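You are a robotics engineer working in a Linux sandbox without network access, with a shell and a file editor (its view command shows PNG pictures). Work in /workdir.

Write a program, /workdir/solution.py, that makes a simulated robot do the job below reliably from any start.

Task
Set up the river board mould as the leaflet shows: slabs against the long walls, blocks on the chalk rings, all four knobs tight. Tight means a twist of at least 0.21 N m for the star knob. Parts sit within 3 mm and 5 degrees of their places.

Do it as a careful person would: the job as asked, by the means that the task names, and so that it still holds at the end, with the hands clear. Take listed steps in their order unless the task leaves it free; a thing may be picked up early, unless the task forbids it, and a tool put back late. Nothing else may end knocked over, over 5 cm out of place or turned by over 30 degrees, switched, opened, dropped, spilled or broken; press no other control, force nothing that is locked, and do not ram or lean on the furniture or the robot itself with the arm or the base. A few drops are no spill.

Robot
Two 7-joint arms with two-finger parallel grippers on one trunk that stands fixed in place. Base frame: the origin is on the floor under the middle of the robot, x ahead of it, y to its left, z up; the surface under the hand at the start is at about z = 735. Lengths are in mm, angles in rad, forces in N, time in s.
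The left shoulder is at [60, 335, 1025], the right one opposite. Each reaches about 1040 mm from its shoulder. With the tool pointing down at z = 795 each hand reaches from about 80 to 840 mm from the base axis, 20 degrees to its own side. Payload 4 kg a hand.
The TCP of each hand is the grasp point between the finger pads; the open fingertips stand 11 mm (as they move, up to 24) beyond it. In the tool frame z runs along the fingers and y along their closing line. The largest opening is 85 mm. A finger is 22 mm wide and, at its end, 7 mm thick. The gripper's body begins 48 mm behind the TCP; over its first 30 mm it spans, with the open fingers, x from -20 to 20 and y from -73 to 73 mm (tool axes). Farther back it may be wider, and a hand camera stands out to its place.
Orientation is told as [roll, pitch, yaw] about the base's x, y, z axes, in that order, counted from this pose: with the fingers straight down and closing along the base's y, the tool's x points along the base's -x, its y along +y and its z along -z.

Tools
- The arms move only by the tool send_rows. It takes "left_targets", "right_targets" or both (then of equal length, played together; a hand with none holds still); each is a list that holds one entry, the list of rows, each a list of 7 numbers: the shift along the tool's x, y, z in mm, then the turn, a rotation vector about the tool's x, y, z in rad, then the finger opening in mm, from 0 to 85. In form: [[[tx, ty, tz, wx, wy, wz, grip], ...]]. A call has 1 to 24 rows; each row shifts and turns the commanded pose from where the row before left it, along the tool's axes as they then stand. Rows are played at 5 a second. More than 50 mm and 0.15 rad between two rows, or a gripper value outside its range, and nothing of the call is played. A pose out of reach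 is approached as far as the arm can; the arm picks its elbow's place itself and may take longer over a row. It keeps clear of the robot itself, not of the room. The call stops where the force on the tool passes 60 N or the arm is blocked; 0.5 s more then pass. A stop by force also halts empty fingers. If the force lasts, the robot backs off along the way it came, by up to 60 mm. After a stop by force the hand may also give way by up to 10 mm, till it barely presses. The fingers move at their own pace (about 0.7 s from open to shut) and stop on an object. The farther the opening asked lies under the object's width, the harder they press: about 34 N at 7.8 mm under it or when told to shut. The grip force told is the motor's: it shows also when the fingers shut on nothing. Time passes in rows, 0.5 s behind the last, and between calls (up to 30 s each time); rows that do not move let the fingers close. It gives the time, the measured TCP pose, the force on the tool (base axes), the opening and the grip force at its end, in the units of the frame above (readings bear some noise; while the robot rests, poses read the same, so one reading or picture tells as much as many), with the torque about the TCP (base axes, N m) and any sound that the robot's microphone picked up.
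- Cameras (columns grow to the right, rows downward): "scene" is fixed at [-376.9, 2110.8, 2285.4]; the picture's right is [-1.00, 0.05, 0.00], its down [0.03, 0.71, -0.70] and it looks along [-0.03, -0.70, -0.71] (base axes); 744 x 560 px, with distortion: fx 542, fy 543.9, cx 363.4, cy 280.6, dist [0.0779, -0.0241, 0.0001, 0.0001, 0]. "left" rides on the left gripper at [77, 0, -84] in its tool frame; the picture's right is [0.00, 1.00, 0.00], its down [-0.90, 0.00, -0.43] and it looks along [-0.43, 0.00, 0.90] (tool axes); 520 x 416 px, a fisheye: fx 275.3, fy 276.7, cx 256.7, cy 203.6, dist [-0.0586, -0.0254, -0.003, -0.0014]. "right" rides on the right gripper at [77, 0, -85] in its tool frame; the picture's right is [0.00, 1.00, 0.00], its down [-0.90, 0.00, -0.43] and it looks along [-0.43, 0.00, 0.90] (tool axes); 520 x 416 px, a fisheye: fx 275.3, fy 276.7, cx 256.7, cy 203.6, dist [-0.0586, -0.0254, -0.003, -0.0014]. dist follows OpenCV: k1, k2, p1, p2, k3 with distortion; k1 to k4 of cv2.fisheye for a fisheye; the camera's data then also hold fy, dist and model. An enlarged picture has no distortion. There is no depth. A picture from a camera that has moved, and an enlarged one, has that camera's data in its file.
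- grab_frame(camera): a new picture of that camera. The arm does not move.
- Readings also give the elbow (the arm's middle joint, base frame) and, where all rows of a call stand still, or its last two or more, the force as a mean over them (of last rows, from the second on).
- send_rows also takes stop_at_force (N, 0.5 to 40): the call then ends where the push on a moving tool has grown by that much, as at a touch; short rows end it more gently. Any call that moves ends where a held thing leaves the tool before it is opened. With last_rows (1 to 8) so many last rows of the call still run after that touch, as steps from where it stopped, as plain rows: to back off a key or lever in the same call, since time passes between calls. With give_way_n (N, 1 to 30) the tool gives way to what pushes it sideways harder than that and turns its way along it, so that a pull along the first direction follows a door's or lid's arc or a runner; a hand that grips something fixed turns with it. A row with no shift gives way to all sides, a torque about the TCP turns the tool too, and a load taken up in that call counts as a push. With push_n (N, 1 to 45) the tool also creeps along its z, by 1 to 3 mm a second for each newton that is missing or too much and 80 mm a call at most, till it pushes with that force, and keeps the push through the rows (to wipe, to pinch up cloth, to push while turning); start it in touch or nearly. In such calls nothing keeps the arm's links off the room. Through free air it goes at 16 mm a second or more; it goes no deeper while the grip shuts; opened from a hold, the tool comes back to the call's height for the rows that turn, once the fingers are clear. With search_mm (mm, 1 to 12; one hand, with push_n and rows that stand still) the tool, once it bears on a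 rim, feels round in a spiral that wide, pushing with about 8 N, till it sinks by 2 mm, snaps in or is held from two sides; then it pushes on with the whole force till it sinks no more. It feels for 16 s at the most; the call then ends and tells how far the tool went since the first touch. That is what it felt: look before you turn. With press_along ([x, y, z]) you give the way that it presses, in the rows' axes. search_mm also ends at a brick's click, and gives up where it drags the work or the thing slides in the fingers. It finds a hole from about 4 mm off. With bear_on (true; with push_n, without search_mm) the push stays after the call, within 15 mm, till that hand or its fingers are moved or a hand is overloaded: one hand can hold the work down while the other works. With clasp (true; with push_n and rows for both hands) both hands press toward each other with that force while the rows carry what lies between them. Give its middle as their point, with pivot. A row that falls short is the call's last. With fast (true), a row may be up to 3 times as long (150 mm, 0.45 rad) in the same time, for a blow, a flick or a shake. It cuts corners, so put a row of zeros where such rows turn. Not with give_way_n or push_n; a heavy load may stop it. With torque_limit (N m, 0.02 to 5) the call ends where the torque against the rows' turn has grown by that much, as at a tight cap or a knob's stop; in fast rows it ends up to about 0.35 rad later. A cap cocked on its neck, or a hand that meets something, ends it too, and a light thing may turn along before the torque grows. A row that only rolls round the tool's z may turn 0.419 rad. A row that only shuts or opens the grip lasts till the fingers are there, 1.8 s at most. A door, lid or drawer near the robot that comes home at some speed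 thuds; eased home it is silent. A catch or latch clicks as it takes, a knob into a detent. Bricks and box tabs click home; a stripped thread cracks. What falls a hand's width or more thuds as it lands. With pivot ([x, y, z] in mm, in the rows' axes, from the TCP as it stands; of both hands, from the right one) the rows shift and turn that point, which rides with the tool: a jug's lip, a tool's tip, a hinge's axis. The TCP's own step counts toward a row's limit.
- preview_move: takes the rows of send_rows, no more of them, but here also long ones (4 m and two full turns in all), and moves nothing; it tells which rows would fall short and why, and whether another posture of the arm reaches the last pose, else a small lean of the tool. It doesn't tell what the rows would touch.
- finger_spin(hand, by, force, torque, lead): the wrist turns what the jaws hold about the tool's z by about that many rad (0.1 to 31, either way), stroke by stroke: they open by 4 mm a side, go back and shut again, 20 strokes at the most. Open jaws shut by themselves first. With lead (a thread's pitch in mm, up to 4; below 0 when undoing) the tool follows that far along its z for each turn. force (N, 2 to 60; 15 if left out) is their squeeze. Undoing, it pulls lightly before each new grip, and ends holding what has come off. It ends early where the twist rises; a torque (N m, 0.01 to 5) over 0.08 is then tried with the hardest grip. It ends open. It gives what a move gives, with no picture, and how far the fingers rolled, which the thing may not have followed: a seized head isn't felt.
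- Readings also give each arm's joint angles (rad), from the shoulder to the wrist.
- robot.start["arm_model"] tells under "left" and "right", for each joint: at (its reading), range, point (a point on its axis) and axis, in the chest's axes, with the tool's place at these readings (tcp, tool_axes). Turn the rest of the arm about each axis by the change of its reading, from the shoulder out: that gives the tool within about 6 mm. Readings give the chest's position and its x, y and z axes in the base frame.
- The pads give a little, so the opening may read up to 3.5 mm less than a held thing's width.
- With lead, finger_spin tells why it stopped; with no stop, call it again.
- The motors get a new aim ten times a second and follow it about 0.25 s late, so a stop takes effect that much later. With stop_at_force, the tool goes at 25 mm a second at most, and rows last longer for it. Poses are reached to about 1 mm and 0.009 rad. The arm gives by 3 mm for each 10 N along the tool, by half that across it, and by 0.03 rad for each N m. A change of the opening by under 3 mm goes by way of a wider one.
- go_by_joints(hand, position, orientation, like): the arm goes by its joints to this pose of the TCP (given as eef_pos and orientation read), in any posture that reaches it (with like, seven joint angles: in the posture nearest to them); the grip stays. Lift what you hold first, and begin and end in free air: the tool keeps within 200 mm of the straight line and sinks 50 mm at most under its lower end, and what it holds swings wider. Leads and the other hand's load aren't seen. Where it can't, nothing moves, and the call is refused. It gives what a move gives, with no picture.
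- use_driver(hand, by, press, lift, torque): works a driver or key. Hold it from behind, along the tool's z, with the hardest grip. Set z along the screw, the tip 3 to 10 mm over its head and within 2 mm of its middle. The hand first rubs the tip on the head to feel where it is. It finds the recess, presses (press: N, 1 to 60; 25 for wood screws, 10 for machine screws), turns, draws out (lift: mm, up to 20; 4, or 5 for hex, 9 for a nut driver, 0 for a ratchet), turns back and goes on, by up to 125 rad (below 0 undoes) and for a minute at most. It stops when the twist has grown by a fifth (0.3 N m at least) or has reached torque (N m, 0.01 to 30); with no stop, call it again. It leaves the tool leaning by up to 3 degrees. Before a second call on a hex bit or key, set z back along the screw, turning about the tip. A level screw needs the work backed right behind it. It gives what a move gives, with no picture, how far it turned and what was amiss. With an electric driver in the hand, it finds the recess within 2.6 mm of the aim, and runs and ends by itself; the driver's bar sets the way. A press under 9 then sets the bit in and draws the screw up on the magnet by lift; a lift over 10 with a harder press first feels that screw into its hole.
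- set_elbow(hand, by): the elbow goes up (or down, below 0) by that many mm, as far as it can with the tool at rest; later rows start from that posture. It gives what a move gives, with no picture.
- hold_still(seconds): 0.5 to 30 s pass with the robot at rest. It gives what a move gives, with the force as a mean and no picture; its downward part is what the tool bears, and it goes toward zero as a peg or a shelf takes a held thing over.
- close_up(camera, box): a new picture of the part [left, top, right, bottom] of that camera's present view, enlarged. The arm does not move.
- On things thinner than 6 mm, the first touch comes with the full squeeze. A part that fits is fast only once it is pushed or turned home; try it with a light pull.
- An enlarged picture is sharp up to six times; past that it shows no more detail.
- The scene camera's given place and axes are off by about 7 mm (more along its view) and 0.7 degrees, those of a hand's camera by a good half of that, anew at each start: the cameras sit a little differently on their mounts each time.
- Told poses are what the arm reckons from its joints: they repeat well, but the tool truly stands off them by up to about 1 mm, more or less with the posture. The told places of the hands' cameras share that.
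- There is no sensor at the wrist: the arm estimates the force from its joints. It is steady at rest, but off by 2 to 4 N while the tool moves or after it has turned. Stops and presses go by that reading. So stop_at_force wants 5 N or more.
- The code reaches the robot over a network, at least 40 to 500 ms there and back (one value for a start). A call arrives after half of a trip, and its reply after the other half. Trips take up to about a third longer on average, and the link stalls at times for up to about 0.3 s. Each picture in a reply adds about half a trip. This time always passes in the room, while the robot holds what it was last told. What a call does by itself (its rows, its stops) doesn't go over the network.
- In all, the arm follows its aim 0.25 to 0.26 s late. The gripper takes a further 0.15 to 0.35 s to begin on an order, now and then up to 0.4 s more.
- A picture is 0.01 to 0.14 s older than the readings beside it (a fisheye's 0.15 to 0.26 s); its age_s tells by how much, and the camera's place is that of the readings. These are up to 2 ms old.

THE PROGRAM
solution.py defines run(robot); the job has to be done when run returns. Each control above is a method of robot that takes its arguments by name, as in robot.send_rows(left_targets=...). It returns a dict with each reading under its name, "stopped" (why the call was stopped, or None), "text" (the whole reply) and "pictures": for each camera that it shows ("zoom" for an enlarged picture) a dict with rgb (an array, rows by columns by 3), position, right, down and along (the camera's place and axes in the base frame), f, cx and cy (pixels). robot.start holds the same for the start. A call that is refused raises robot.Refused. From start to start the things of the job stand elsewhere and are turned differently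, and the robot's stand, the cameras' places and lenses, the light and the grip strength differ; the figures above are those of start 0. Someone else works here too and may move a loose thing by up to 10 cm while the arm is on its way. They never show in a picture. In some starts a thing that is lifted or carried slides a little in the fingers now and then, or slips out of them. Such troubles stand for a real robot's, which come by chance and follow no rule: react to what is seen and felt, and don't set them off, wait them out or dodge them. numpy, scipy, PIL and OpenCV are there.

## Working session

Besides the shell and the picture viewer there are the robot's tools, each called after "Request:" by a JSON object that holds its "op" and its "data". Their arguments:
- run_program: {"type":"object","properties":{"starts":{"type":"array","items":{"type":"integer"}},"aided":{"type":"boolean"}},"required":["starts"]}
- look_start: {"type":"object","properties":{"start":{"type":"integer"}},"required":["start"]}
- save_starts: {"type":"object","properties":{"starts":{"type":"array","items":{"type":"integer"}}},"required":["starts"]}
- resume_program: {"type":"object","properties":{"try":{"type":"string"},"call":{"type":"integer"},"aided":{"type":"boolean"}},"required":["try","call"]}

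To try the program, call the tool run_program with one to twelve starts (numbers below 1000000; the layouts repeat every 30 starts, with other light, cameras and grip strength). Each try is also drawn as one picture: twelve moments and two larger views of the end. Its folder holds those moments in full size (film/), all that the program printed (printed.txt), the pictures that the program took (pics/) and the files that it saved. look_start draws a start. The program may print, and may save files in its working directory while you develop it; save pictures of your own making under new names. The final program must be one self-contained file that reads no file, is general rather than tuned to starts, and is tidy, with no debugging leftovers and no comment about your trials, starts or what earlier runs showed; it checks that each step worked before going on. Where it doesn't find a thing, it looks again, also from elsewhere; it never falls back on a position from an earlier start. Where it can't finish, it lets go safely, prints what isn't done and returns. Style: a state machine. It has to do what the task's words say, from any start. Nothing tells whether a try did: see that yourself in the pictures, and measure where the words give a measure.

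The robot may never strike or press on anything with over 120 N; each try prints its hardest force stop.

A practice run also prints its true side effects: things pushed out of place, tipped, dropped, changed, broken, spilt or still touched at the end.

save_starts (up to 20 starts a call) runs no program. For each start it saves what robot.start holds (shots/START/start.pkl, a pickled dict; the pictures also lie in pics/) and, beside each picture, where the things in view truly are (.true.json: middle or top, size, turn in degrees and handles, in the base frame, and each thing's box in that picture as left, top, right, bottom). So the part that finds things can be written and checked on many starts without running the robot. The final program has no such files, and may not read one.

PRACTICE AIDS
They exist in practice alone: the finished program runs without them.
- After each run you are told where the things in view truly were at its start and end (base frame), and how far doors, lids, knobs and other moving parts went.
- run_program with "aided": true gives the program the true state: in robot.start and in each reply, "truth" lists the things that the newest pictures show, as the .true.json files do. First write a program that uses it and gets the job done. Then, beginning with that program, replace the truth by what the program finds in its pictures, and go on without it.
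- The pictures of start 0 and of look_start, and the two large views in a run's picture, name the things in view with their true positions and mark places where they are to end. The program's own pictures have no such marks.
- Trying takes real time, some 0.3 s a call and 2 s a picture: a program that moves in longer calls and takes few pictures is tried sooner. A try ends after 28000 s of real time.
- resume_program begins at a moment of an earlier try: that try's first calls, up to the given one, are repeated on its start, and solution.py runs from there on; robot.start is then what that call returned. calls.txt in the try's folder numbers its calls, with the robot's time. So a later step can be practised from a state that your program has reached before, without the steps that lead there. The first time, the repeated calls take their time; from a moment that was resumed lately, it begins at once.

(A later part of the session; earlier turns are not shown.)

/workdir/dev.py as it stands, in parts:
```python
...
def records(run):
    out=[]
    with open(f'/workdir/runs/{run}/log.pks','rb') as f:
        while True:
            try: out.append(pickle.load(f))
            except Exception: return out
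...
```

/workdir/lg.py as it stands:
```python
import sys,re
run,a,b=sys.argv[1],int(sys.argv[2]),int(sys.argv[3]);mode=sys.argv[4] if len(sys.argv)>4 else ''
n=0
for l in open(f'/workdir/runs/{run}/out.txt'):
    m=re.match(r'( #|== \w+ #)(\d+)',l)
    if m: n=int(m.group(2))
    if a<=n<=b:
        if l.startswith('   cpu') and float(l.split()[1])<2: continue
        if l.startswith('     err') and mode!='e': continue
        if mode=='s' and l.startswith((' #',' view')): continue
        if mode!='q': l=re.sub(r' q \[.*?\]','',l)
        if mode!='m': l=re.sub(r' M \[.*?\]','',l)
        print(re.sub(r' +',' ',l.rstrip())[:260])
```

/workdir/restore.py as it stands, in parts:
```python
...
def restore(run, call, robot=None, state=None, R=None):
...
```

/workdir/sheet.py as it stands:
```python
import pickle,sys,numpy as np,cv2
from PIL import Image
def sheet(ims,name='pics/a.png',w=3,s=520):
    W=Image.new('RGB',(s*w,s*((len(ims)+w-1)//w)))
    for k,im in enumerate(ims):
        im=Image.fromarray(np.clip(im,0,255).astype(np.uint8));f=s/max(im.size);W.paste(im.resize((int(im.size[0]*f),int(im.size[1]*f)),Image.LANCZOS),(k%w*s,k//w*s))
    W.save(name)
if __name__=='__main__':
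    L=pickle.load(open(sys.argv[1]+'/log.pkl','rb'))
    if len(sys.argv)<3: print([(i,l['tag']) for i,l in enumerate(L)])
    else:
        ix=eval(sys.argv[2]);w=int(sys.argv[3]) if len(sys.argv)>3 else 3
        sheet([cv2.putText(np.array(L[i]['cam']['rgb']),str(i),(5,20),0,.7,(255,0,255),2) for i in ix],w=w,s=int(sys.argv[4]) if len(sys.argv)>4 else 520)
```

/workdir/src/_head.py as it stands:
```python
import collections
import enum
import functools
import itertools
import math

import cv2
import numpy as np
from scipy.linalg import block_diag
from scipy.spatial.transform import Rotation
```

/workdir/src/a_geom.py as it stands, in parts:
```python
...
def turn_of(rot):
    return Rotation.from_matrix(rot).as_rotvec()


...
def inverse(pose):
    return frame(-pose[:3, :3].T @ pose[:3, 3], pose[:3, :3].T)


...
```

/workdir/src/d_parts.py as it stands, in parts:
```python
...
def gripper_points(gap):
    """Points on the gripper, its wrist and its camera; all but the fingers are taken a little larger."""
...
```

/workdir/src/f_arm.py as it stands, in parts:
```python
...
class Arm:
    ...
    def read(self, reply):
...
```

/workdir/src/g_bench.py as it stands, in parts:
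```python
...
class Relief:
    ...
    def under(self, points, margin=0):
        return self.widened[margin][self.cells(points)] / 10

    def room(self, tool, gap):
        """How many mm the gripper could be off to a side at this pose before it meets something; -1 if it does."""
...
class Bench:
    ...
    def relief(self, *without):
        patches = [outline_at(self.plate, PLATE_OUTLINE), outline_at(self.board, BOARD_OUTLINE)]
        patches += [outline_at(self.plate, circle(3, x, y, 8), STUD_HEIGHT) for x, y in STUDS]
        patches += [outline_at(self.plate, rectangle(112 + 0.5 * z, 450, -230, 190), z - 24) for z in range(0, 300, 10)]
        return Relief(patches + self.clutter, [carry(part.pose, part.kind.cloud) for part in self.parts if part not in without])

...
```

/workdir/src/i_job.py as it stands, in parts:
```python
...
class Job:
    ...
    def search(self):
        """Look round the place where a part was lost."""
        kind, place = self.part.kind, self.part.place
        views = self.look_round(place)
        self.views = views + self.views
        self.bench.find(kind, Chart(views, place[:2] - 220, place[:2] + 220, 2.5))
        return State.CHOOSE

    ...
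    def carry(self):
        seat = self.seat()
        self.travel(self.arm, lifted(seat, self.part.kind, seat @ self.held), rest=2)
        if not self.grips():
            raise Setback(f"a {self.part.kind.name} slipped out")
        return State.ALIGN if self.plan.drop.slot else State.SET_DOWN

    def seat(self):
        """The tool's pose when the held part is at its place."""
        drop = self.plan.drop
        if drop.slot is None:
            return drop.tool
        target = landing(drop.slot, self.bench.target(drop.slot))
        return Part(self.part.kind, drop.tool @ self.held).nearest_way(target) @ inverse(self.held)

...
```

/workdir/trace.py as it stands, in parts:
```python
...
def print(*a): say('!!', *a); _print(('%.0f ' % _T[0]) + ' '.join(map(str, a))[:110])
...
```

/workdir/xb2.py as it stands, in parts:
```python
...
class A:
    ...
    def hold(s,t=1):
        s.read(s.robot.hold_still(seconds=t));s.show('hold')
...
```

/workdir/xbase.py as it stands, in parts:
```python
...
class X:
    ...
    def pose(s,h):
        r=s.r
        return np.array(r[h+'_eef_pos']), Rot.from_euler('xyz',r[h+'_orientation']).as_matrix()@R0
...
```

Request:
{"op": "run_program", "data": {"starts": [121], "aided": true}}

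```text
start 121: the program ran to its end; ended at 10 s after 1 calls; force stops 0; side effects: none; picture: runs/022_start121/film.png
truly, at the start (base frame, mm): long mould wall middle [490.0, 175.0, 773.0], turned -180.0 degrees; short mould wall middle [360.0, 334.0, 773.0], turned -96.0 degrees; live-edge walnut slab middle [510.0, -232.0, 764.0], turned 0.0 degrees; clamp bar middle [552.0, 331.0, 758.0], turned 161.0 degrees; long mould wall middle [490.0, 225.0, 773.0], turned -180.0 degrees; short mould wall middle [551.0, 273.0, 773.0], turned 0.0 degrees; live-edge walnut slab middle [510.0, -312.0, 764.0], turned 0.0 degrees; clamp bar middle [510.0, -381.0, 758.0], turned 0.0 degrees; hold-down block middle [402.0, 116.0, 762.0], turned -39.0 degrees; hold-down block middle [400.0, 42.0, 762.0], turned -90.0 degrees; hold-down block middle [374.0, -15.0, 762.0], turned -1.0 degrees; hold-down block middle [400.0, -74.0, 762.0], turned -90.0 degrees; round spirit level middle [348.0, -173.0, 760.0], turned 32.0 degrees; star knob middle [317.0, 134.0, 763.0], turned 66.0 degrees; star knob middle [289.0, 1.0, 749.0], turned 110.0 degrees; star knob middle [313.0, -45.0, 763.0], turned 76.0 degrees
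truly, at the end (base frame, mm): long mould wall middle [490.0, 175.0, 773.0], turned -180.0 degrees; short mould wall middle [360.0, 334.0, 773.0], turned -96.0 degrees; live-edge walnut slab middle [510.0, -232.0, 764.0], turned 0.0 degrees; clamp bar middle [552.0, 331.0, 758.0], turned 161.0 degrees; long mould wall middle [490.0, 225.0, 773.0], turned -180.0 degrees; short mould wall middle [551.0, 273.0, 773.0], turned 0.0 degrees; live-edge walnut slab middle [510.0, -312.0, 764.0], turned 0.0 degrees; clamp bar middle [510.0, -381.0, 758.0], turned 0.0 degrees; hold-down block middle [402.0, 116.0, 762.0], turned -39.0 degrees; hold-down block middle [400.0, 42.0, 762.0], turned -90.0 degrees; hold-down block middle [374.0, -15.0, 762.0], turned -1.0 degrees; hold-down block middle [400.0, -74.0, 762.0], turned -90.0 degrees; round spirit level middle [348.0, -173.0, 760.0], turned 32.0 degrees; star knob middle [317.0, 134.0, 763.0], turned 66.0 degrees; star knob middle [289.0, 1.0, 749.0], turned 110.0 degrees; star knob middle [313.0, -45.0, 763.0], turned 76.0 degrees
9.9 [400.0, 399.8, 1060.0] [-1.15, 0.267, -1.19, 1.682, 0.257, 1.368, 3.058] None
```

```bash
cd /workdir; cat > t26.py <<'E'
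from dev import *
import re
def bad_calls(run,text):
    L=open(f'runs/{run}/out.txt').read().split('\n');out=[]
    for l in L:
        m=re.match(r'== (\w+) #(\d+)',l)
        if m: cur=m
        if l.startswith('!!') and text in l: out.append((cur.group(1),int(cur.group(2))))
    return out
if __name__=='__main__':
  for s in (123,130,131,120):
    run=f'021_start{s}';R=records(run)
    st,call=bad_calls(run,'cannot be put down')[0]
    rec=[l for l in R if l['kind']=='job' and l['state']=='RECOVER' and l['call']>=call][0]
    job,_,_=restore(run,rec['call'],state='RECOVER',R=R);B=job.bench;seat=job.seat();rel=B.relief(job.part);P=job.plan
    pts=gripper_points(round(job.arm.gap));X=carry(seat,pts);h=rel.under(X);b=X[:,2]-.8<h
    print(run,job.part.kind.name,'gap',job.arm.gap,'w',round(P.hold.width,1),'lean',P.hold.lean,'hold',P.hold.pose[:3,3],'planned room',rel.room(P.drop.tool,P.hold.width),'seat-plan',(inverse(P.drop.tool)@seat)[:3,3],np.degrees(turn_of((inverse(P.drop.tool)@seat)[:3,:3])))
    print('   ',b.sum(),'tool',pts[b].min(0),pts[b].max(0),'plate',carry(inverse(B.plate),X[b]).mean(0),'under',h[b].max()-769)
E
python t26.py
```

```text
021_start123 slab gap 39.6 w 38.0 lean -20 hold [-39.13  -4.    25.12] planned room 0 seat-plan [ 1.66  0.6  -0.01] [-0.1   0.11 -0.96]
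    1 tool [ 21.5   38.   -13.11] [ 21.5   38.   -13.11] plate [-60.64  12.98  40.42] under 39.89999999999998
021_start130 slab gap 39.8 w 38.0 lean -20 hold [-39.13  -4.    25.12] planned room 2 seat-plan [-0.22  0.5   0.22] [ 0.3  -0.19 -0.44]
    1 tool [ 21.5   38.   -13.11] [ 21.5   38.   -13.11] plate [ 61.86 -14.41  40.57] under 39.89999999999998
021_start131 slab gap 48.4 w 48.3 lean 0 hold [30.    1.15 18.62] planned room 0 seat-plan [0.67 0.8  0.91] [-0.08  0.    0.61]
    1 tool [ 21.5   50.45 -32.33] [ 21.5   50.45 -32.33] plate [-69.28 -51.95  61.11] under 61.0
021_start120 spirit level gap 31.7 w 31.9 lean 0 hold [ 0.    0.   21.06] planned room 7 seat-plan [-1.42 -1.8   0.8 ] [-0.36  0.22  0.  ]
    10 tool [-11.  -23.5  23.8] [  0.  -18.5  23.8] plate [  22.6  -151.39    0.78] under 0.0
```

```bash
cd /workdir; grep -B12 -A3 "stopped on its way" runs/021_start124/out.txt runs/021_start130/out.txt -h | grep -v "err\|cpu" | sed 's/ M \[[^]]*\]//' | tr -s ' ' | cut -c1-400
```

```text
 #100 220.0 grasp<<module> l [583.3, 381.7, 790.1] [0.003, 0.0, 3.034] F [0.2, -0.4, -0.5] gap 28.3 0.1 q [-0.16 0.8 -0.09 1.54 0.09 0.8 0.14] 
 #101 221.2 grip<grasp l [583.5, 382.1, 790.1] [-0.002, 0.0, 3.033] F [0.7, 0.3, 0.1] gap 12.0 35.4 q [-0.15 0.8 -0.09 1.54 0.09 0.8 0.14] 
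 view 38 look_at<grasp l fisheye
 #103 223.0 go<grasp l [583.4, 382.4, 820.1] [-0.002, 0.0, 3.033] F [1.1, 0.0, -1.2] gap 0.0 26.6 q [-0.15 0.75 -0.09 1.52 0.09 0.87 0.14] 
 short wall [ 1.33 286.81 3.97] yaw 173.7 up [ 0.1 0.7 100. ] r0.93 None | plate [580.57 95.95 769. ] yaw -0.3 up [ - 
== CARRY #103 t 223
 #104 223.8 go<travel l [583.4, 382.6, 820.6] [-0.004, 0.0, 3.033] F [0.2, -0.1, -0.6] gap 0.0 26.9 q [-0.15 0.75 -0.09 1.52 0.09 0.87 0.14] stopped in row 1 (left hand): the held thing left the tool; the commanded pose is now the measured one
!! CARRY: the arm was stopped on its way
 short wall [ 1.33 286.81 3.97] yaw 173.7 up [ 0.1 0.7 100. ] r0.93 None | plate [580.57 95.95 769. ] yaw -0.3 up [ - 
== RECOVER #104 t 224
--
 plan knob [378.46 81.28 762.99] yaw 45.6 up [ 0. 0. 100.] r0.64 left cost 1.9 hold [ 0. 0. 20.76] lean 0 open 32/48/44 near right knob
== GRASP #389 t 762
 #390 763.0 go<settle l [378.6, 80.8, 834.3] [-0.001, 0.0, -2.344] F [-1.9, -0.2, -0.2] gap 48.3 0.1 q [ 0.89 0.53 0.31 1.96 -0.24 0.69 -1.22] 
 #391 766.0 grasp<<module> l [378.5, 81.0, 783.5] [-0.004, 0.0, -2.342] F [1.1, 1.1, 0.2] gap 48.3 0.0 q [ 0.85 0.64 0.26 2. -0.3 0.55 -1.18] 
 #392 768.0 grip<grasp l [378.4, 80.9, 783.3] [0.0, -0.003, -2.349] F [1.1, 1.2, -0.6] gap 28.1 35.5 q [ 0.84 0.64 0.26 2. -0.3 0.55 -1.17] 
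 view 116 look_at<grasp l zoom
 #394 770.6 go<grasp l [378.3, 80.9, 813.9] [0.002, -0.003, -2.349] F [1.2, 0.2, 0.4] gap 20.5 0.1 q [ 0.86 0.57 0.29 1.98 -0.27 0.63 -1.19] stopped in row 5 (left hand): the held thing left the tool; the commanded pose is now the measured one
!! GRASP: the arm was stopped on its way
 knob [-202.03 -15.59 -6. ] yaw 43.8 up [ 0.76 -0.74 99.99] r0.64 None | plate [581.12 95.26 769.01] yaw -0.5 up [ - 
== RECOVER #394 t 771
--
 #186 392.4 grasp<<module> l [392.4, 236.8, 790.7] [0.0, 0.176, -1.58] F [0.1, -1.1, -1.8] gap 50.7 0.0 q [ 0.69 0.59 0.38 2.13 -0.08 0.52 -1.85] 
 #187 393.9 grip<grasp l [392.4, 236.8, 790.8] [0.002, 0.176, -1.58] F [0.0, -0.8, -1.3] gap 38.6 36.1 q [ 0.69 0.59 0.38 2.14 -0.08 0.51 -1.85] 
 view 62 look_at<grasp l fisheye
 #189 395.7 go<grasp l [392.8, 236.9, 820.7] [0.002, 0.172, -1.58] F [-0.2, -1.3, -1.0] gap 38.6 35.9 q [ 0.71 0.52 0.41 2.11 -0.06 0.61 -1.86] 
 slab [-141.16 219.42 -4.99] yaw 89.5 up [ -0.35 0.01 100. ] r0.90 None | plate [528.9 95.5 769. ] yaw -0.3 up [ 0. 
== CARRY #189 t 396
 #190 398.0 go<travel l [421.3, 198.0, 928.9] [0.003, 0.174, -1.58] F [0.3, -0.3, -0.8] gap 26.9 0.0 q [ 0.81 0.38 0.45 1.84 0. 1.01 -1.94] stopped in row 8 (left hand): the held thing left the tool; the commanded pose is now the measured one
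!! CARRY: the arm was stopped on its way
 slab [-141.16 219.42 -4.99] yaw 89.5 up [ -0.35 0.01 100. ] r0.90 None | plate [528.9 95.5 769. ] yaw -0.3 up [ 0. 
== RECOVER #190 t 398
```

```bash
cd /workdir; python - <<'E'
from t26 import *
for r,t in (('021_start123','did not take'),('021_start128','binds'),('021_start128','go down'),('021_start125','did not close'),('021_start124','free spot')): print(r,bad_calls(r,t))
E
grep -h "SLID" runs/021_*/out.txt | tr -s ' '
```

```text
021_start123 [('START_THREAD', 515), ('START_THREAD', 526)]
021_start128 [('CHECK_KNOB', 694)]
021_start128 [('INSERT', 61)]
021_start125 [('GRASP', 123)]
021_start124 [('PUT_ASIDE', 57), ('PUT_ASIDE', 60), ('PUT_ASIDE', 61), ('PUT_ASIDE', 64), ('PUT_ASIDE', 65)]
 held SLID shift [-1.77 0.72 2.74] turn [ 0.02 -6.02 -0.34] r0.41
 held SLID shift [ 0.06 0.38 -2.83] turn [ 0.03 -4.38 0.04] r0.99
 held SLID shift [-0.96 0.15 -2.11] turn [ 0.01 -2.71 0.14] r0.99
 held SLID shift [-0.62 -0.25 0.06] turn [-0.07 0.06 -0.03] r0.13
 held SLID shift [-1.05 -0.14 -0.24] turn [0.07 0.02 0.01] r0.10
 held SLID shift [-0.39 0.02 -0.19] turn [-0.01 0.02 0.01] r0.08
 held SLID shift [-0.34 -0.28 -0.19] turn [-0.03 0.02 -0. ] r0.08
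 held SLID shift [-0.39 0.23 -0.16] turn [-0.02 0.03 -0.01] r0.06
 held SLID shift [ 0.62 -0.2 -0.03] turn [ 0.05 0.03 -0.01] r0.08
 held SLID shift [ 0.24 -0.05 0.03] turn [-0.09 -0.02 -0.05] r0.06
 held SLID shift [-0.6 -0.15 -0.11] turn [ 0.03 -0.06 -0.07] r0.03
 held SLID shift [-1.35 1.16 4.26] turn [0.07 1.03 0.21] r0.92
 held SLID shift [-0.65 1.2 9.55] turn [0.11 4.54 0.26] r0.92
 held SLID shift [-1.24 1.21 5.41] turn [0.14 1.58 0.25] r0.91
 held SLID shift [-0.99 1.22 5.48] turn [0.17 1.73 0.15] r0.91
 held SLID shift [ 3.88 -0.23 1.92] turn [-0.08 1.2 1.87] r0.97
 held SLID shift [-4.13 0.57 11.6 ] turn [ 1.19 2.46 -0.15] r0.81
 held SLID shift [ 3.22 -0.01 0.12] turn [ 0.06 -17. 0.07] r0.32
 held SLID shift [-0.04 0.63 0.16] turn [-0.11 -0.01 0.01] r0.16
 held SLID shift [-0.32 1.14 -0.11] turn [ 0.01 -0.11 -0.04] r0.22
 held SLID shift [-0.43 0.73 0.1 ] turn [-0.02 0.05 -0.05] r0.16
 held SLID shift [-0.17 -0.08 -0.05] turn [-0.04 -0.08 -0.1 ] r0.13
 held SLID shift [ 0.66 0.3 -3.62] turn [ 0.03 -3.23 -0.01] r0.99
 held SLID shift [-0.34 -0.15 2.49] turn [ 0.04 0.56 -0.05] r0.95
 held SLID shift [-2.74 -0.9 6.12] turn [ 0.13 -5.11 -0.71] r0.97
 held SLID shift [-0.65 -0.12 6.01] turn [-0.03 0.06 -0.11] r0.98
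 held SLID shift [-4.28 0.59 0.96] turn [ 0.15 1.09 -1.66] r0.98
 held SLID shift [0.23 0.66 4.38] turn [ 0.21 4.22 -1.16] r0.95
```

```bash
cd /workdir; grep -c SLID runs/021_*/out.txt | tr '\n' ' '; echo; python lg.py 021_start123 498 545 | grep -v view | cut -c1-200
```

```text
runs/021_start120/out.txt:0 runs/021_start121/out.txt:0 runs/021_start122/out.txt:1 runs/021_start123/out.txt:10 runs/021_start124/out.txt:4 runs/021_start125/out.txt:7 runs/021_start126/out.txt:1 runs/021_start127/out.txt:0 runs/021_start128/out.txt:1 runs/021_start129/out.txt:0 runs/021_start130/out.txt:1 runs/021_start131/out.txt:3 
 #498 845.5 go<rise r [530.8, -61.6, 873.9] [0.002, 0.002, -3.14] F [0.8, 0.0, -0.1] gap 36.4 0.0
 clamp bar [ 0.44 -55.16 45.04] yaw -179.9 up [ 0.16 -0.03 100. ] r0.97 None | plate [531.44 -5.32 769.01] yaw -0.9 up [ -
== CHECK #498 t 846
 clamp bar [ 0.44 -55.23 45. ] yaw -180.0 up [ 0.02 -0.02 100. ] r0.87 right clamp bar | plate [531.14 -5.53 769.01] yaw -0.9 up [ -
== CHOOSE #499 t 846
 plan knob [338.53 -38.29 763. ] yaw 29.5 up [ -0. 0. 100.] r0.55 right cost 2.1 hold [ 0. 0. 20.76] lean 0 open 32/48/44 near right knob
== APPROACH #499 t 846
 #500 850.2 go<travel r [338.2, -38.0, 833.4] [-0.002, 0.002, -2.627] F [0.4, 0.6, -0.3] gap 48.4 0.0
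 plan knob [337.34 -37.54 763. ] yaw 88.1 up [ 0. 0. 100.] r0.63 right cost 1.9 hold [ 0. 0. 20.76] lean 0 open 32/48/44 near right knob
== GRASP #501 t 850
 #502 851.7 go<settle r [337.3, -36.8, 833.4] [-0.002, 0.001, -2.651] F [0.8, -0.2, 0.0] gap 48.4 0.1
 #503 854.5 grasp<<module> r [337.8, -37.7, 782.4] [-0.002, 0.0, -2.651] F [-0.3, 0.9, 0.1] gap 48.4 0.1
 #504 856.5 grip<grasp r [337.9, -37.8, 783.4] [-0.002, 0.0, -2.651] F [-0.4, 0.9, -0.4] gap 27.6 32.0
 #506 858.3 go<grasp r [337.3, -37.6, 814.1] [-0.002, 0.001, -2.651] F [0.1, 0.6, 0.2] gap 27.6 31.2
 knob [-193.88 -35.43 -5.96] yaw 85.5 up [ 0.44 -0.76 100. ] r0.63 None | plate [531.14 -5.53 769.01] yaw -0.9 up [ -
== CARRY #506 t 858
 #507 863.7 go<travel r [461.1, -59.5, 893.3] [0.002, 0.002, 0.068] F [-2.1, -2.8, -0.8] gap 27.6 31.5
 #508 865.3 go<travel r [461.4, -59.4, 893.4] [0.002, 0.002, 0.068] F [-1.8, -2.9, -1.0] gap 27.6 31.4
 knob [-193.88 -35.43 -5.96] yaw 85.5 up [ 0.44 -0.76 100. ] r0.63 None | plate [531.14 -5.53 769.01] yaw -0.9 up [ -
== ALIGN #508 t 865
 held shift [-0.55 1.15 0.12] turn [-0.08 0.02 -0.01] r0.85
 #511 867.7 go<align r [460.5, -60.3, 880.4] [0.004, 0.002, 0.068] F [-2.2, -2.6, -0.1] gap 27.6 31.7
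 held shift [-0.09 -0.35 -0.04] turn [ 0.12 -0.04 -0.08] r0.88
 #514 869.4 go<settle r [460.7, -60.2, 880.3] [0.012, 0.0, 0.068] F [-1.9, -3.2, 0.0] gap 27.6 31.5
 knob [-67.73 -55.16 90.93] yaw -118.3 up [ 0.16 0.34 100. ] r0.88 None | plate [531.04 -6.13 769.01] yaw -1.2 up [ -
== INSERT #514 t 869
 #515 871.3 sink<insert r [459.8, -60.0, 860.3] [0.01, -0.002, 0.068] F [-1.2, -0.4, 6.1] gap 27.6 30.8
 knob [-67.73 -55.16 90.93] yaw -118.3 up [ 0.16 0.34 100. ] r0.88 None | plate [531.04 -6.13 769.01] yaw -1.2 up [ -
== START_THREAD #515 t 871
 #516 876.6 press<start_thread r [463.4, -57.6, 860.0] [0.007, 0.005, -3.07] F [3.2, 5.5, 5.1] gap 27.6 31.0
!! START_THREAD: the knob's thread did not take
 knob [-68.04 -53.52 70.53] yaw 61.9 up [ -0.45 -0.1 100. ] r0.88 None | plate [531.04 -6.13 769.01] yaw -1.2 up [ -
== RECOVER #516 t 877
 #517 878.2 go<recover r [462.9, -58.3, 890.5] [0.007, 0.007, -3.07] F [1.0, 3.3, -0.8] gap 27.6 30.9
 knob [-68.04 -53.52 70.53] yaw 61.9 up [ -0.45 -0.1 100. ] r0.88 None | plate [531.04 -6.13 769.01] yaw -1.2 up [ -
== CARRY #517 t 878
 #518 883.7 go<travel r [460.0, -59.7, 893.6] [0.005, 0.002, -0.152] F [0.3, 0.6, -0.1] gap 27.6 31.0
 #519 885.7 go<travel r [460.2, -59.4, 893.4] [0.005, 0.002, 0.065] F [-0.3, 1.1, 1.4] gap 27.6 31.2
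 knob [-68.04 -53.52 70.53] yaw 61.9 up [ -0.45 -0.1 100. ] r0.88 None | plate [531.04 -6.13 769.01] yaw -1.2 up [ -
== ALIGN #519 t 886
 held shift [ 0.05 0.24 -0.05] turn [ 0.05 -0.02 0.1 ] r0.87
 #522 888.1 go<align r [460.5, -60.5, 880.4] [0.007, 0.002, 0.065] F [0.9, 0.8, 0.3] gap 27.6 31.5
 held shift [ 0.21 -0.14 -0.01] turn [ 0.02 0.01 -0.12] r0.87
 #525 889.8 go<settle r [460.6, -60.5, 880.5] [0.007, 0.002, 0.065] F [0.9, 0.9, 0.3] gap 27.6 31.2
 knob [-67.92 -55.04 90.99] yaw -118.3 up [ 0.17 0.14 100. ] r0.87 None | plate [531.05 -6.45 769.01] yaw -1.3 up [ -
== INSERT #525 t 890
 #526 891.8 sink<insert r [460.0, -59.7, 860.4] [0.005, 0.0, 0.073] F [-0.9, -2.5, 6.7] gap 27.6 31.4
 knob [-67.92 -55.04 90.99] yaw -118.3 up [ 0.17 0.14 100. ] r0.87 None | plate [531.05 -6.45 769.01] yaw -1.3 up [ -
== START_THREAD #526 t 892
 #527 897.0 press<start_thread r [463.4, -56.3, 860.1] [0.007, 0.003, -3.07] F [1.9, 1.7, 4.6] gap 27.6 30.7
!! START_THREAD: the knob's thread did not take
 knob [-67.77 -52.09 70.69] yaw 62.0 up [ -0.23 -0.2 100. ] r0.87 None | plate [531.05 -6.45 769.01] yaw -1.3 up [ -
== RECOVER #527 t 897
 #528 898.5 go<recover r [461.9, -56.7, 890.0] [0.007, 0.003, -3.07] F [0.2, 2.3, -1.7] gap 27.6 31.4
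 knob [-67.77 -52.09 70.69] yaw 62.0 up [ -0.23 -0.2 100. ] r0.87 None | plate [531.05 -6.45 769.01] yaw -1.3 up [ -
== PUT_ASIDE #528 t 898
 knob [-67.77 -52.09 70.69] yaw 62.0 up [ -0.23 -0.2 100. ] r0.87 None | plate [531.05 -6.45 769.01] yaw -1.3 up [ -
== CARRY #528 t 898
 #529 903.7 go<travel r [380.5, -136.8, 893.9] [0.004, -0.002, 1.573] F [0.5, 1.2, -0.5] gap 27.6 31.3
 knob [-67.77 -52.09 70.69] yaw 62.0 up [ -0.23 -0.2 100. ] r0.87 None | plate [531.05 -6.45 769.01] yaw -1.3 up [ -
== SET_DOWN #529 t 904
 #530 909.1 sink<set_down r [380.8, -137.2, 787.4] [0.004, 0.0, 1.566] F [-0.5, 0.5, -0.1] gap 27.6 30.8
 #531 910.1 sink<set_down r [380.1, -136.8, 783.5] [0.004, -0.002, 1.566] F [-0.7, -0.7, 3.6] gap 27.6 31.3
 #532 911.5 press<set_down r [380.1, -136.7, 783.5] [0.002, 0.0, 1.566] F [-1.4, -1.5, 9.5] gap 27.6 30.7
 knob [-147.81 -133.59 -6.02] yaw -28.7 up [ 0.01 -0.02 100. ] r0.87 None | plate [531.05 -6.45 769.01] yaw -1.3 up [ -
== RELEASE #532 t 912
 #533 913.4 grip<release r [379.8, -136.8, 783.5] [0.004, 0.0, 1.566] F [0.3, -0.3, -0.4] gap 44.9 0.0
 #534 915.7 go<rise r [381.0, -136.6, 867.6] [0.004, 0.0, 1.566] F [0.5, 0.6, -0.1] gap 44.9 0.1
 knob [-147.81 -133.59 -6.02] yaw -28.7 up [ 0.01 -0.02 100. ] r0.87 None | plate [531.05 -6.45 769.01] yaw -1.3 up [ -
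== CHECK #534 t 916
 knob [-147.79 -132.91 -6.02] yaw 28.6 up [ 0.01 -0.02 100. ] r0.58 None | plate [531.05 -6.45 769.01] yaw -1.3 up [ -
== CHOOSE #535 t 916
 plan knob [ 380.2 -135.88 763. ] yaw 27.2 up [ -0. -0. 100.] r0.58 right cost 1.9 hold [ 0. 0. 20.76] lean 0 open 32/48/44 near right knob
== APPROACH #535 t 916
 #536 919.4 go<travel r [379.8, -135.6, 833.5] [-0.004, 0.002, 1.524] F [0.3, 0.8, -0.9] gap 48.8 0.1
 plan knob [ 380.25 -135.28 763. ] yaw 28.0 up [ 0. -0. 100.] r0.61 right cost 1.9 hold [ 0. 0. 20.76] lean 0 open 32/48/44 near right knob
== GRASP #537 t 919
 #538 920.9 go<settle r [380.0, -135.6, 833.6] [-0.003, 0.002, 1.534] F [-0.1, 0.1, -0.9] gap 48.8 0.1
 #539 923.6 grasp<<module> r [379.7, -135.8, 783.3] [-0.002, 0.002, 1.533] F [1.1, -0.6, 0.3] gap 48.8 0.1
 #540 925.6 grip<grasp r [379.7, -135.6, 783.5] [-0.002, 0.002, 1.534] F [1.0, -0.7, 0.5] gap 27.6 30.8
 #542 927.4 go<grasp r [380.0, -135.1, 813.6] [-0.003, 0.002, 1.534] F [-0.2, -0.1, -0.1] gap 27.6 31.1
 knob [-148.24 -132.08 -6. ] yaw 27.1 up [ -0.52 -0.03 100. ] r0.61 None | plate [531.05 -6.45 769.01] yaw -1.3 up [ -
== CARRY #542 t 927
 #543 932.8 go<travel r [426.9, -91.4, 893.7] [-0.001, -0.001, -1.986] F [0.6, 0.0, -0.4] gap 27.6 31.1
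 #544 937.4 go<travel r [461.1, -59.4, 893.2] [0.0, 0.004, 0.068] F [-0.4, -2.0, 0.2] gap 27.6 31.5
 knob [-148.24 -132.08 -6. ] yaw 27.1 up [ -0.52 -0.03 100. ] r0.61 None | plate [531.05 -6.45 769.01] yaw -1.3 up [ -
== ALIGN #544 t 937
 held shift [ 0.68 0.7 -0.03] turn [-0.01 -0.06 -0.07] r0.84
```

```bash
cd /workdir; python - <<'E'
import re,glob
for f in sorted(glob.glob('runs/021_*/out.txt')):
    L=[l for l in open(f) if not l.startswith(('     err','   cpu',' view'))]
    for i,l in enumerate(L):
        if l.startswith('== START_THREAD'):
            num=lambda s:[float(x) for x in re.findall(r'-?\d+\.?\d*',s)]
            ins=[x for x in L[i-4:i] if 'sink<' in x][-1];pr=L[i+1]
            g=lambda x:re.findall(r'\[([^\]]*)\]',x)
            held=[x for x in L[i-14:i] if 'held' in x]
            ys=[num(g(x)[0])[:2] for x in held]
            a,b=num(g(ins)[0]),num(g(pr)[0])
            print(f[14:17],ins.split()[3],'z',a[2],'Fz',num(g(ins)[2])[2],'->',b[2],'dxy %.1f %.1f'%(b[0]-a[0],b[1]-a[1]),'F',g(pr)[2],'gap',re.search(r'gap (\S+)',pr).group(1),'held',ys, 'FAIL'*('!!' in L[i+2]))
E
```

```text
120 l z 856.7 Fz 0.7 -> 855.0 dxy 0.2 -0.4 F -5.2, 4.5, 4.8 gap 27.7 held [[-0.03, -0.68], [0.02, -0.3]] 
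120 l z 856.5 Fz 0.3 -> 854.5 dxy 0.3 -0.3 F -3.6, 3.5, 5.7 gap 27.7 held [[-0.33, -0.53], [0.49, -0.12]] 
120 l z 857.7 Fz 0.0 -> 854.5 dxy -0.5 -0.1 F -6.5, 1.7, 3.8 gap 27.7 held [[-0.18, -0.69], [-0.11, 0.3]] 
120 r z 857.3 Fz -1.5 -> 855.1 dxy -0.5 -0.5 F -2.3, -3.7, 5.3 gap 27.7 held [[-0.61, 0.0], [0.13, -0.14]] 
122 l z 858.1 Fz 0.3 -> 854.9 dxy 0.7 -0.6 F -2.3, 3.9, 7.5 gap 27.7 held [[-0.68, -1.37], [0.09, 0.36]] 
122 l z 860.4 Fz 5.5 -> 855.1 dxy 0.3 1.2 F -0.3, 3.8, 6.1 gap 27.7 held [[-0.2, -0.9], [-0.28, -0.16]] 
122 l z 857.1 Fz 0.9 -> 854.8 dxy -1.9 2.7 F -4.0, 3.5, 4.1 gap 27.7 held [[0.16, -0.74], [-0.29, -0.29]] 
122 r z 858.0 Fz 0.5 -> 854.9 dxy -1.1 -0.2 F 6.5, 2.8, 3.2 gap 27.7 held [[1.17, 0.74], [0.26, -0.03]] 
123 r z 860.3 Fz 6.1 -> 860.0 dxy 3.6 2.4 F 3.2, 5.5, 5.1 gap 27.6 held [[-0.55, 1.15], [-0.09, -0.35]] FAIL
123 r z 860.4 Fz 6.7 -> 860.1 dxy 3.4 3.4 F 1.9, 1.7, 4.6 gap 27.6 held [[0.05, 0.24], [0.21, -0.14]] FAIL
123 r z 860.4 Fz 6.5 -> 855.0 dxy -1.1 -0.5 F -0.5, 0.5, 4.1 gap 27.6 held [[0.68, 0.7], [0.1, -0.12]] 
123 r z 858.0 Fz -0.3 -> 855.1 dxy -3.3 -1.2 F -2.9, -0.1, 4.7 gap 27.6 held [[-0.36, 0.16], [0.03, -0.11]] 
123 r z 857.1 Fz -0.2 -> 854.7 dxy 3.9 -0.6 F -6.8, -2.4, 5.5 gap 27.6 held [[-0.13, 0.11], [-0.11, 0.13]] 
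123 r z 857.2 Fz -0.5 -> 854.2 dxy -2.4 -0.7 F -1.2, -0.3, 4.1 gap 27.6 held [[-0.31, -0.0], [-0.28, -0.27]] 
124 l z 857.5 Fz 1.5 -> 854.8 dxy 1.3 -0.8 F -3.5, 2.3, 6.1 gap 27.6 held [[-0.83, 1.08], [-0.65, -0.17]] 
124 l z 856.8 Fz -0.3 -> 854.6 dxy 0.5 -0.6 F -4.8, 3.5, 4.9 gap 27.6 held [[-0.97, 0.13], [0.2, -0.03]] 
124 l z 856.9 Fz 0.4 -> 854.9 dxy 1.4 -2.0 F -6.7, 3.9, 4.9 gap 27.6 held [[-1.24, 0.22], [-0.27, 0.48]] 
124 l z 858.2 Fz 0.3 -> 855.1 dxy -1.0 0.9 F -8.5, 3.0, 6.0 gap 27.6 held [[-0.89, 0.04], [-0.08, 0.2]] 
125 r z 857.4 Fz -0.7 -> 855.1 dxy -0.9 0.4 F -3.9, 2.0, 4.3 gap 27.7 held [[0.63, 0.5], [-0.08, -0.06]] 
125 r z 858.5 Fz 1.7 -> 855.5 dxy -1.3 0.5 F -3.8, 1.3, 6.2 gap 27.7 held [[-0.1, 0.74], [-0.03, 0.0]] 
125 r z 858.4 Fz 0.1 -> 856.7 dxy 0.6 0.3 F -2.4, 2.0, 5.8 gap 27.7 held [[0.47, 0.6], [-0.6, -0.38]] 
125 r z 863.3 Fz 5.1 -> 858.2 dxy 0.5 0.4 F -3.8, -1.5, 4.1 gap 27.7 held [[1.4, 0.37], [-0.59, -0.08]] 
126 l z 858.1 Fz 1.3 -> 855.5 dxy 1.6 -1.7 F -1.8, -1.9, 5.2 gap 27.6 held [[-0.99, 1.35], [0.27, 0.08]] 
126 r z 857.4 Fz -0.1 -> 855.0 dxy -0.9 0.6 F 6.9, 1.9, 5.9 gap 27.6 held [[0.48, 0.35], [0.3, -0.0]] 
126 r z 856.8 Fz 1.2 -> 854.7 dxy 0.0 -0.3 F 8.0, 4.5, 3.2 gap 27.6 held [[1.06, 0.45], [-0.1, -0.03]] 
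126 r z 857.7 Fz 0.7 -> 855.0 dxy -0.6 -0.1 F 5.0, 4.9, 4.3 gap 28.1 held [[0.51, 0.38], [-0.5, 0.01]] 
127 l z 857.2 Fz 0.6 -> 854.3 dxy 0.2 0.7 F -0.1, 0.6, 6.6 gap 27.6 held [[0.97, -0.02], [-0.25, 0.18]] 
127 l z 857.8 Fz 0.9 -> 855.2 dxy 0.6 -1.3 F 1.5, 2.6, 5.1 gap 27.6 held [[0.37, 0.11], [0.12, 0.12]] 
127 l z 857.5 Fz 0.5 -> 854.5 dxy -0.1 1.4 F -2.8, 1.2, 4.6 gap 27.6 held [[1.55, -0.97], [-0.45, 0.35]] 
127 r z 857.1 Fz 0.2 -> 854.1 dxy 1.5 0.2 F -9.2, -5.0, 2.9 gap 27.6 held [[0.08, -0.37], [-0.16, 0.02]] 
128 l z 857.4 Fz -0.1 -> 855.3 dxy 0.9 -1.0 F -6.4, 3.6, 4.9 gap 27.5 held [[-0.9, 0.7], [-0.46, -0.19]] 
128 r z 857.2 Fz -1.0 -> 855.3 dxy -1.6 0.6 F 4.1, 0.9, 2.9 gap 27.5 held [[0.84, 0.82], [0.23, 0.32]] 
128 r z 860.6 Fz 3.2 -> 856.1 dxy -1.5 6.8 F 1.0, 0.1, 4.9 gap 27.5 held [[-0.4, -1.55], [0.37, 0.33]] 
128 r z 858.8 Fz 1.6 -> 854.1 dxy -4.4 7.7 F -2.6, -2.3, 3.9 gap 27.5 held [[0.1, -0.76], [-0.04, 0.01]] 
131 l z 857.3 Fz 0.0 -> 854.8 dxy -0.6 1.0 F -3.5, 8.3, 6.2 gap 27.6 held [[0.69, -1.62], [-0.48, 0.21]] 
131 r z 856.4 Fz -0.5 -> 854.5 dxy 1.1 0.4 F -3.3, -2.1, 5.1 gap 27.6 held [[-1.35, 0.01], [-0.12, -0.05]] 
131 r z 857.5 Fz 0.1 -> 854.8 dxy 1.6 -0.6 F -0.7, -2.0, 4.5 gap 27.6 held [[-0.27, -0.39], [-0.45, 0.03]] 
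131 l z 858.1 Fz 0.5 -> 855.8 dxy -0.8 0.4 F 2.4, 0.3, 4.0 gap 27.6 held [[0.73, -1.31], [-0.34, -0.09]] 
```

```bash
cd /workdir; cat > pl.py <<'E'
import re,sys
for run in sys.argv[1:]:
    last=None;o=[];arm=''
    for l in open(f'runs/{run}/out.txt'):
        m=re.match(r'== (\w+) #(\d+)',l)
        if m: st=m.group(1)
        m=re.match(r' #\d+ \S+ \S+ ([lr]) ',l)
        if m: arm=m.group(1)
        m=re.search(r'plate \[\s*(\S+)\s+(\S+)\s+\S+\s*\] yaw (\S+)',l)
        if m:
            p=[float(x) for x in m.groups()]
            if last is None or max(abs(p[0]-last[0]),abs(p[1]-last[1]),2*abs(p[2]-last[2]))>0.9:
                o.append(f"{st[:7]}:{l.split()[0][:5]}:{arm} {p[0]:.1f},{p[1]:.1f},{p[2]}");last=p
    print(run,' | '.join(o))
E
python pl.py 021_start124 021_start127 021_start122 021_start126; python lg.py 021_start128 655 720 | grep -v view | cut -c1-170 | tail -45
```

```text
021_start124 CALIBRA:plate:r 579.9,95.4,-0.1 | ALIGN:long:l 580.9,95.1,-0.2 | CHECK:short:l 579.9,95.6,-0.3 | ALIGN:short:l 580.8,95.8,-0.2 | CHECK:clamp:r 579.9,95.4,-0.0 | CHECK:clamp:l 581.3,95.5,-0.4 | ALIGN:knob:l 580.3,95.0,-0.2 | ALIGN:knob:l 581.5,95.7,-0.5 | CHECK_K:knob:l 582.1,96.6,-0.9 | ALIGN:knob:l 583.4,96.3,-0.9 | CHECK_K:knob:l 584.9,95.9,-0.6 | REGRIP:knob:l 583.7,96.4,-0.7 | CHECK_K:knob:l 584.9,96.2,-0.7 | REGRIP:knob:l 583.4,95.6,-0.7 | ALIGN:spiri:l 584.6,96.0,-0.9
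021_start127 CALIBRA:plate:r 579.0,-54.9,-0.0 | ALIGN:long:l 578.0,-53.1,0.4 | ALIGN:long:r 578.6,-54.6,-0.0 | ALIGN:short:l 579.5,-53.9,0.6 | ALIGN:short:l 577.1,-54.4,0.7 | ALIGN:slab:r 579.1,-55.1,0.1 | ALIGN:clamp:l 578.6,-53.8,0.6 | CHECK_K:knob:l 577.5,-52.8,0.5 | CHECK_K:knob:l 575.5,-51.9,-0.1 | ALIGN:knob:l 576.0,-53.6,-0.1 | ALIGN:knob:r 576.4,-52.5,-0.6 | REGRIP:knob:l 575.2,-51.2,-0.2 | REGRIP:knob:l 575.4,-52.6,-0.1 | REGRIP:knob:l 576.2,-51.1,-0.1 | ALIGN:spiri:r 576.1,-52.4,-0.7
021_start122 CALIBRA:plate:r 629.8,-4.6,0.1 | CHECK_K:knob:l 628.2,-5.9,0.0 | CHECK_K:knob:r 627.1,-5.8,0.3 | CHECK_K:knob:l 625.9,-5.9,-0.4 | REGRIP:knob:l 626.8,-6.0,0.4
021_start126 CALIBRA:plate:r 579.6,-104.0,0.1 | ALIGN:short:l 581.5,-105.1,0.5 | ALIGN:short:l 579.0,-104.5,0.5 | CHECK:slab:r 580.1,-104.5,-0.2 | ALIGN:clamp:l 581.0,-104.1,0.3 | ALIGN:knob:r 579.6,-103.8,-0.0 | CHECK_K:knob:r 578.5,-104.4,-0.3 | ALIGN:knob:r 579.5,-104.6,-0.7 | REGRIP:knob:r 578.5,-105.0,-0.7 | REGRIP:knob:l 579.7,-104.6,-0.3 | INSPECT:spiri:r 579.2,-104.8,-0.8
 #688 1548.0 grip<take_hold r [745.4, -114.7, 850.3] [0.002, 0.175, -2.068] F [2.5, 0.7, 2.6] gap 29.2 26.7
 #689 1549.2 sweep<forces_fingers_apart r [745.5, -113.4, 850.4] [0.004, 0.176, -2.192] F [1.2, 0.1, 3.1] gap 27.5 21.1
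 #690 1550.5 sweep<forces_fingers_apart r [745.1, -113.4, 850.4] [0.004, 0.181, -2.327] F [3.3, 2.7, 2.0] gap 28.1 21.6
 #691 1551.6 sweep<forces_fingers_apart r [744.9, -113.4, 850.6] [0.002, 0.182, -2.466] F [1.9, 1.1, 1.3] gap 28.9 25.1
 #692 1552.7 sweep<forces_fingers_apart r [744.8, -112.9, 850.3] [0.0, 0.181, -2.604] F [4.0, 1.6, 1.9] gap 30.5 30.3
 #693 1554.5 grip<let_go_of_knob r [744.7, -112.9, 850.2] [0.0, 0.181, -2.604] F [-0.6, 0.9, 1.2] gap 41.3 0.0
 #694 1556.4 go<rise r [743.9, -113.7, 889.9] [-0.005, 0.174, -2.62] F [0.8, 0.6, 0.7] gap 41.3 0.1
 knob [ 68. -55. 60.72] yaw -130.4 up [ -0. 0.01 100. ] r0.87 far right knob | plate [680.29 -54.77 769.01] yaw -0.9 up [ turned 2102 h 0.7
== CHECK_KNOB #694 t 1556
!! CHECK_KNOB: a knob binds before it is down
 knob [ 68.05 -54.73 63.83] yaw 41.5 up [ -0.01 -0. 100. ] r0.87 far right knob | plate [680.75 -55.08 769.01] yaw -0.6 up [ turned 2102 h 3.8
== RECOVER #696 t 1556
 #697 1558.3 grip<recover r [743.9, -113.8, 889.8] [-0.005, 0.174, -2.62] F [1.5, 1.4, 0.8] gap 41.3 0.1
 #698 1559.7 go<rise r [743.8, -113.4, 895.1] [-0.005, 0.174, -2.62] F [1.2, 0.9, 0.7] gap 41.3 0.0
 knob [ 68.05 -54.73 63.83] yaw 41.5 up [ -0.01 -0. 100. ] r0.87 far right knob | plate [680.75 -55.08 769.01] yaw -0.6 up [ turned 2102 h 3.8
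== CHOOSE #698 t 1560
 plan knob [ 748.24 -110.5 832.83] yaw 40.9 up [ -0.01 -0.01 100. ] r0.87 right cost 4.2 hold [ 3.08 0. 20.49] lean 10 open 32/48/44 far right knob
== REGRIP #698 t 1560
 #699 1563.0 go<travel r [746.4, -114.0, 889.8] [0.002, 0.173, -2.164] F [-0.3, 1.5, 1.2] gap 41.3 0.0
 #702 1566.5 regrip<<module> r [746.2, -113.5, 849.7] [0.002, 0.173, -2.164] F [0.0, 1.5, -0.4] gap 41.3 0.1
 knob [ 66.94 -54.76 60.93] yaw 35.7 up [ -0.04 -0.02 100. ] r0.87 far right knob | plate [680.69 -55.69 769.01] yaw -0.7 up [ turned 2102 h 0.9
== TIGHTEN #702 t 1566
 #703 1567.4 grip<take_hold r [746.2, -113.7, 850.2] [0.002, 0.174, -2.164] F [-0.2, 1.2, -0.5] gap 41.3 0.1
 #704 1569.0 sweep<take_hold r [745.2, -113.7, 850.7] [-0.004, 0.174, -2.536] F [-0.5, 0.6, -0.1] gap 41.3 0.0
 #705 1570.3 grip<take_hold r [745.0, -112.9, 850.7] [-0.004, 0.175, -2.529] F [-0.9, 1.1, -0.2] gap 29.7 29.5
 #706 1571.9 sweep<forces_fingers_apart r [745.2, -112.4, 850.3] [-0.002, 0.178, -2.656] F [1.4, -0.1, -0.3] gap 30.5 30.2
 #707 1573.5 sweep<forces_fingers_apart r [744.4, -112.3, 850.0] [0.004, 0.175, -2.799] F [0.5, -1.7, 0.9] gap 31.6 43.8
 #708 1574.7 sweep<forces_fingers_apart r [744.4, -111.9, 850.0] [0.0, 0.173, -2.941] F [-0.5, -1.5, -1.0] gap 32.1 43.7
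 #709 1575.8 sweep<forces_fingers_apart r [744.7, -111.6, 850.1] [-0.002, 0.175, -3.088] F [-0.4, -0.5, -1.0] gap 31.6 43.4
 #710 1577.0 sweep<forces_fingers_apart r [744.8, -111.2, 850.1] [-0.002, 0.173, 3.054] F [-1.6, -0.5, 1.6] gap 30.8 41.8
 #711 1579.0 sweep<forces_fingers_apart r [745.1, -110.7, 849.8] [0.0, 0.174, 2.906] F [-0.6, -2.7, 0.0] gap 29.2 25.6
 #712 1580.1 sweep<forces_fingers_apart r [743.7, -110.1, 850.0] [0.0, 0.175, 2.787] F [-1.5, -1.2, 0.3] gap 27.5 20.7
 #713 1581.4 sweep<forces_fingers_apart r [745.1, -110.1, 850.1] [-0.003, 0.172, 2.651] F [0.7, -1.2, 0.2] gap 29.7 26.5
 #714 1582.7 grip<let_go_of_knob r [744.6, -110.5, 850.4] [-0.003, 0.173, 2.63] F [-0.1, -0.1, 0.1] gap 41.6 0.1
 #715 1584.7 go<rise r [744.9, -110.4, 889.1] [-0.003, 0.173, 2.63] F [-1.4, -0.8, -0.8] gap 41.6 0.0
 knob [ 68. -55. 60.76] yaw 163.9 up [ -0. 0.01 100. ] r0.87 far right knob | plate [680.69 -55.69 769.01] yaw -0.7 up [ turned 2166 h 0.8
== CHECK_KNOB #715 t 1585
 knob [ 67.08 -55.66 61.56] yaw 38.9 up [ -0.03 -0.01 100. ] r0.87 far right knob | plate [681.01 -55.24 769.01] yaw -0.7 up [ turned 2166 h 1.6
== CHOOSE #717 t 1585
 plan knob [499.64 0.99 762.99] yaw 32.6 up [ 0. -0. 100.] r0.48 right cost 7.0 hold [ 6.07 0. 19.69] lean 20 open 32/48/44 far left knob
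== APPROACH #717 t 1585
 #718 1590.0 go<travel r [493.8, 2.6, 835.8] [0.003, 0.348, 2.663] F [-0.7, -0.2, 0.7] gap 48.3 0.1
 plan knob [498.03 -0.33 763. ] yaw 31.1 up [ 0. -0. 100.] r0.64 right cost 5.9 hold [ 6.07 0. 19.69] lean 20 open 32/48/44 far left knob
== GRASP #719 t 1590
 #720 1591.8 go<settle r [492.1, 3.1, 835.6] [0.0, 0.354, 2.638] F [-1.3, 0.4, -1.2] gap 48.3 0.1
```

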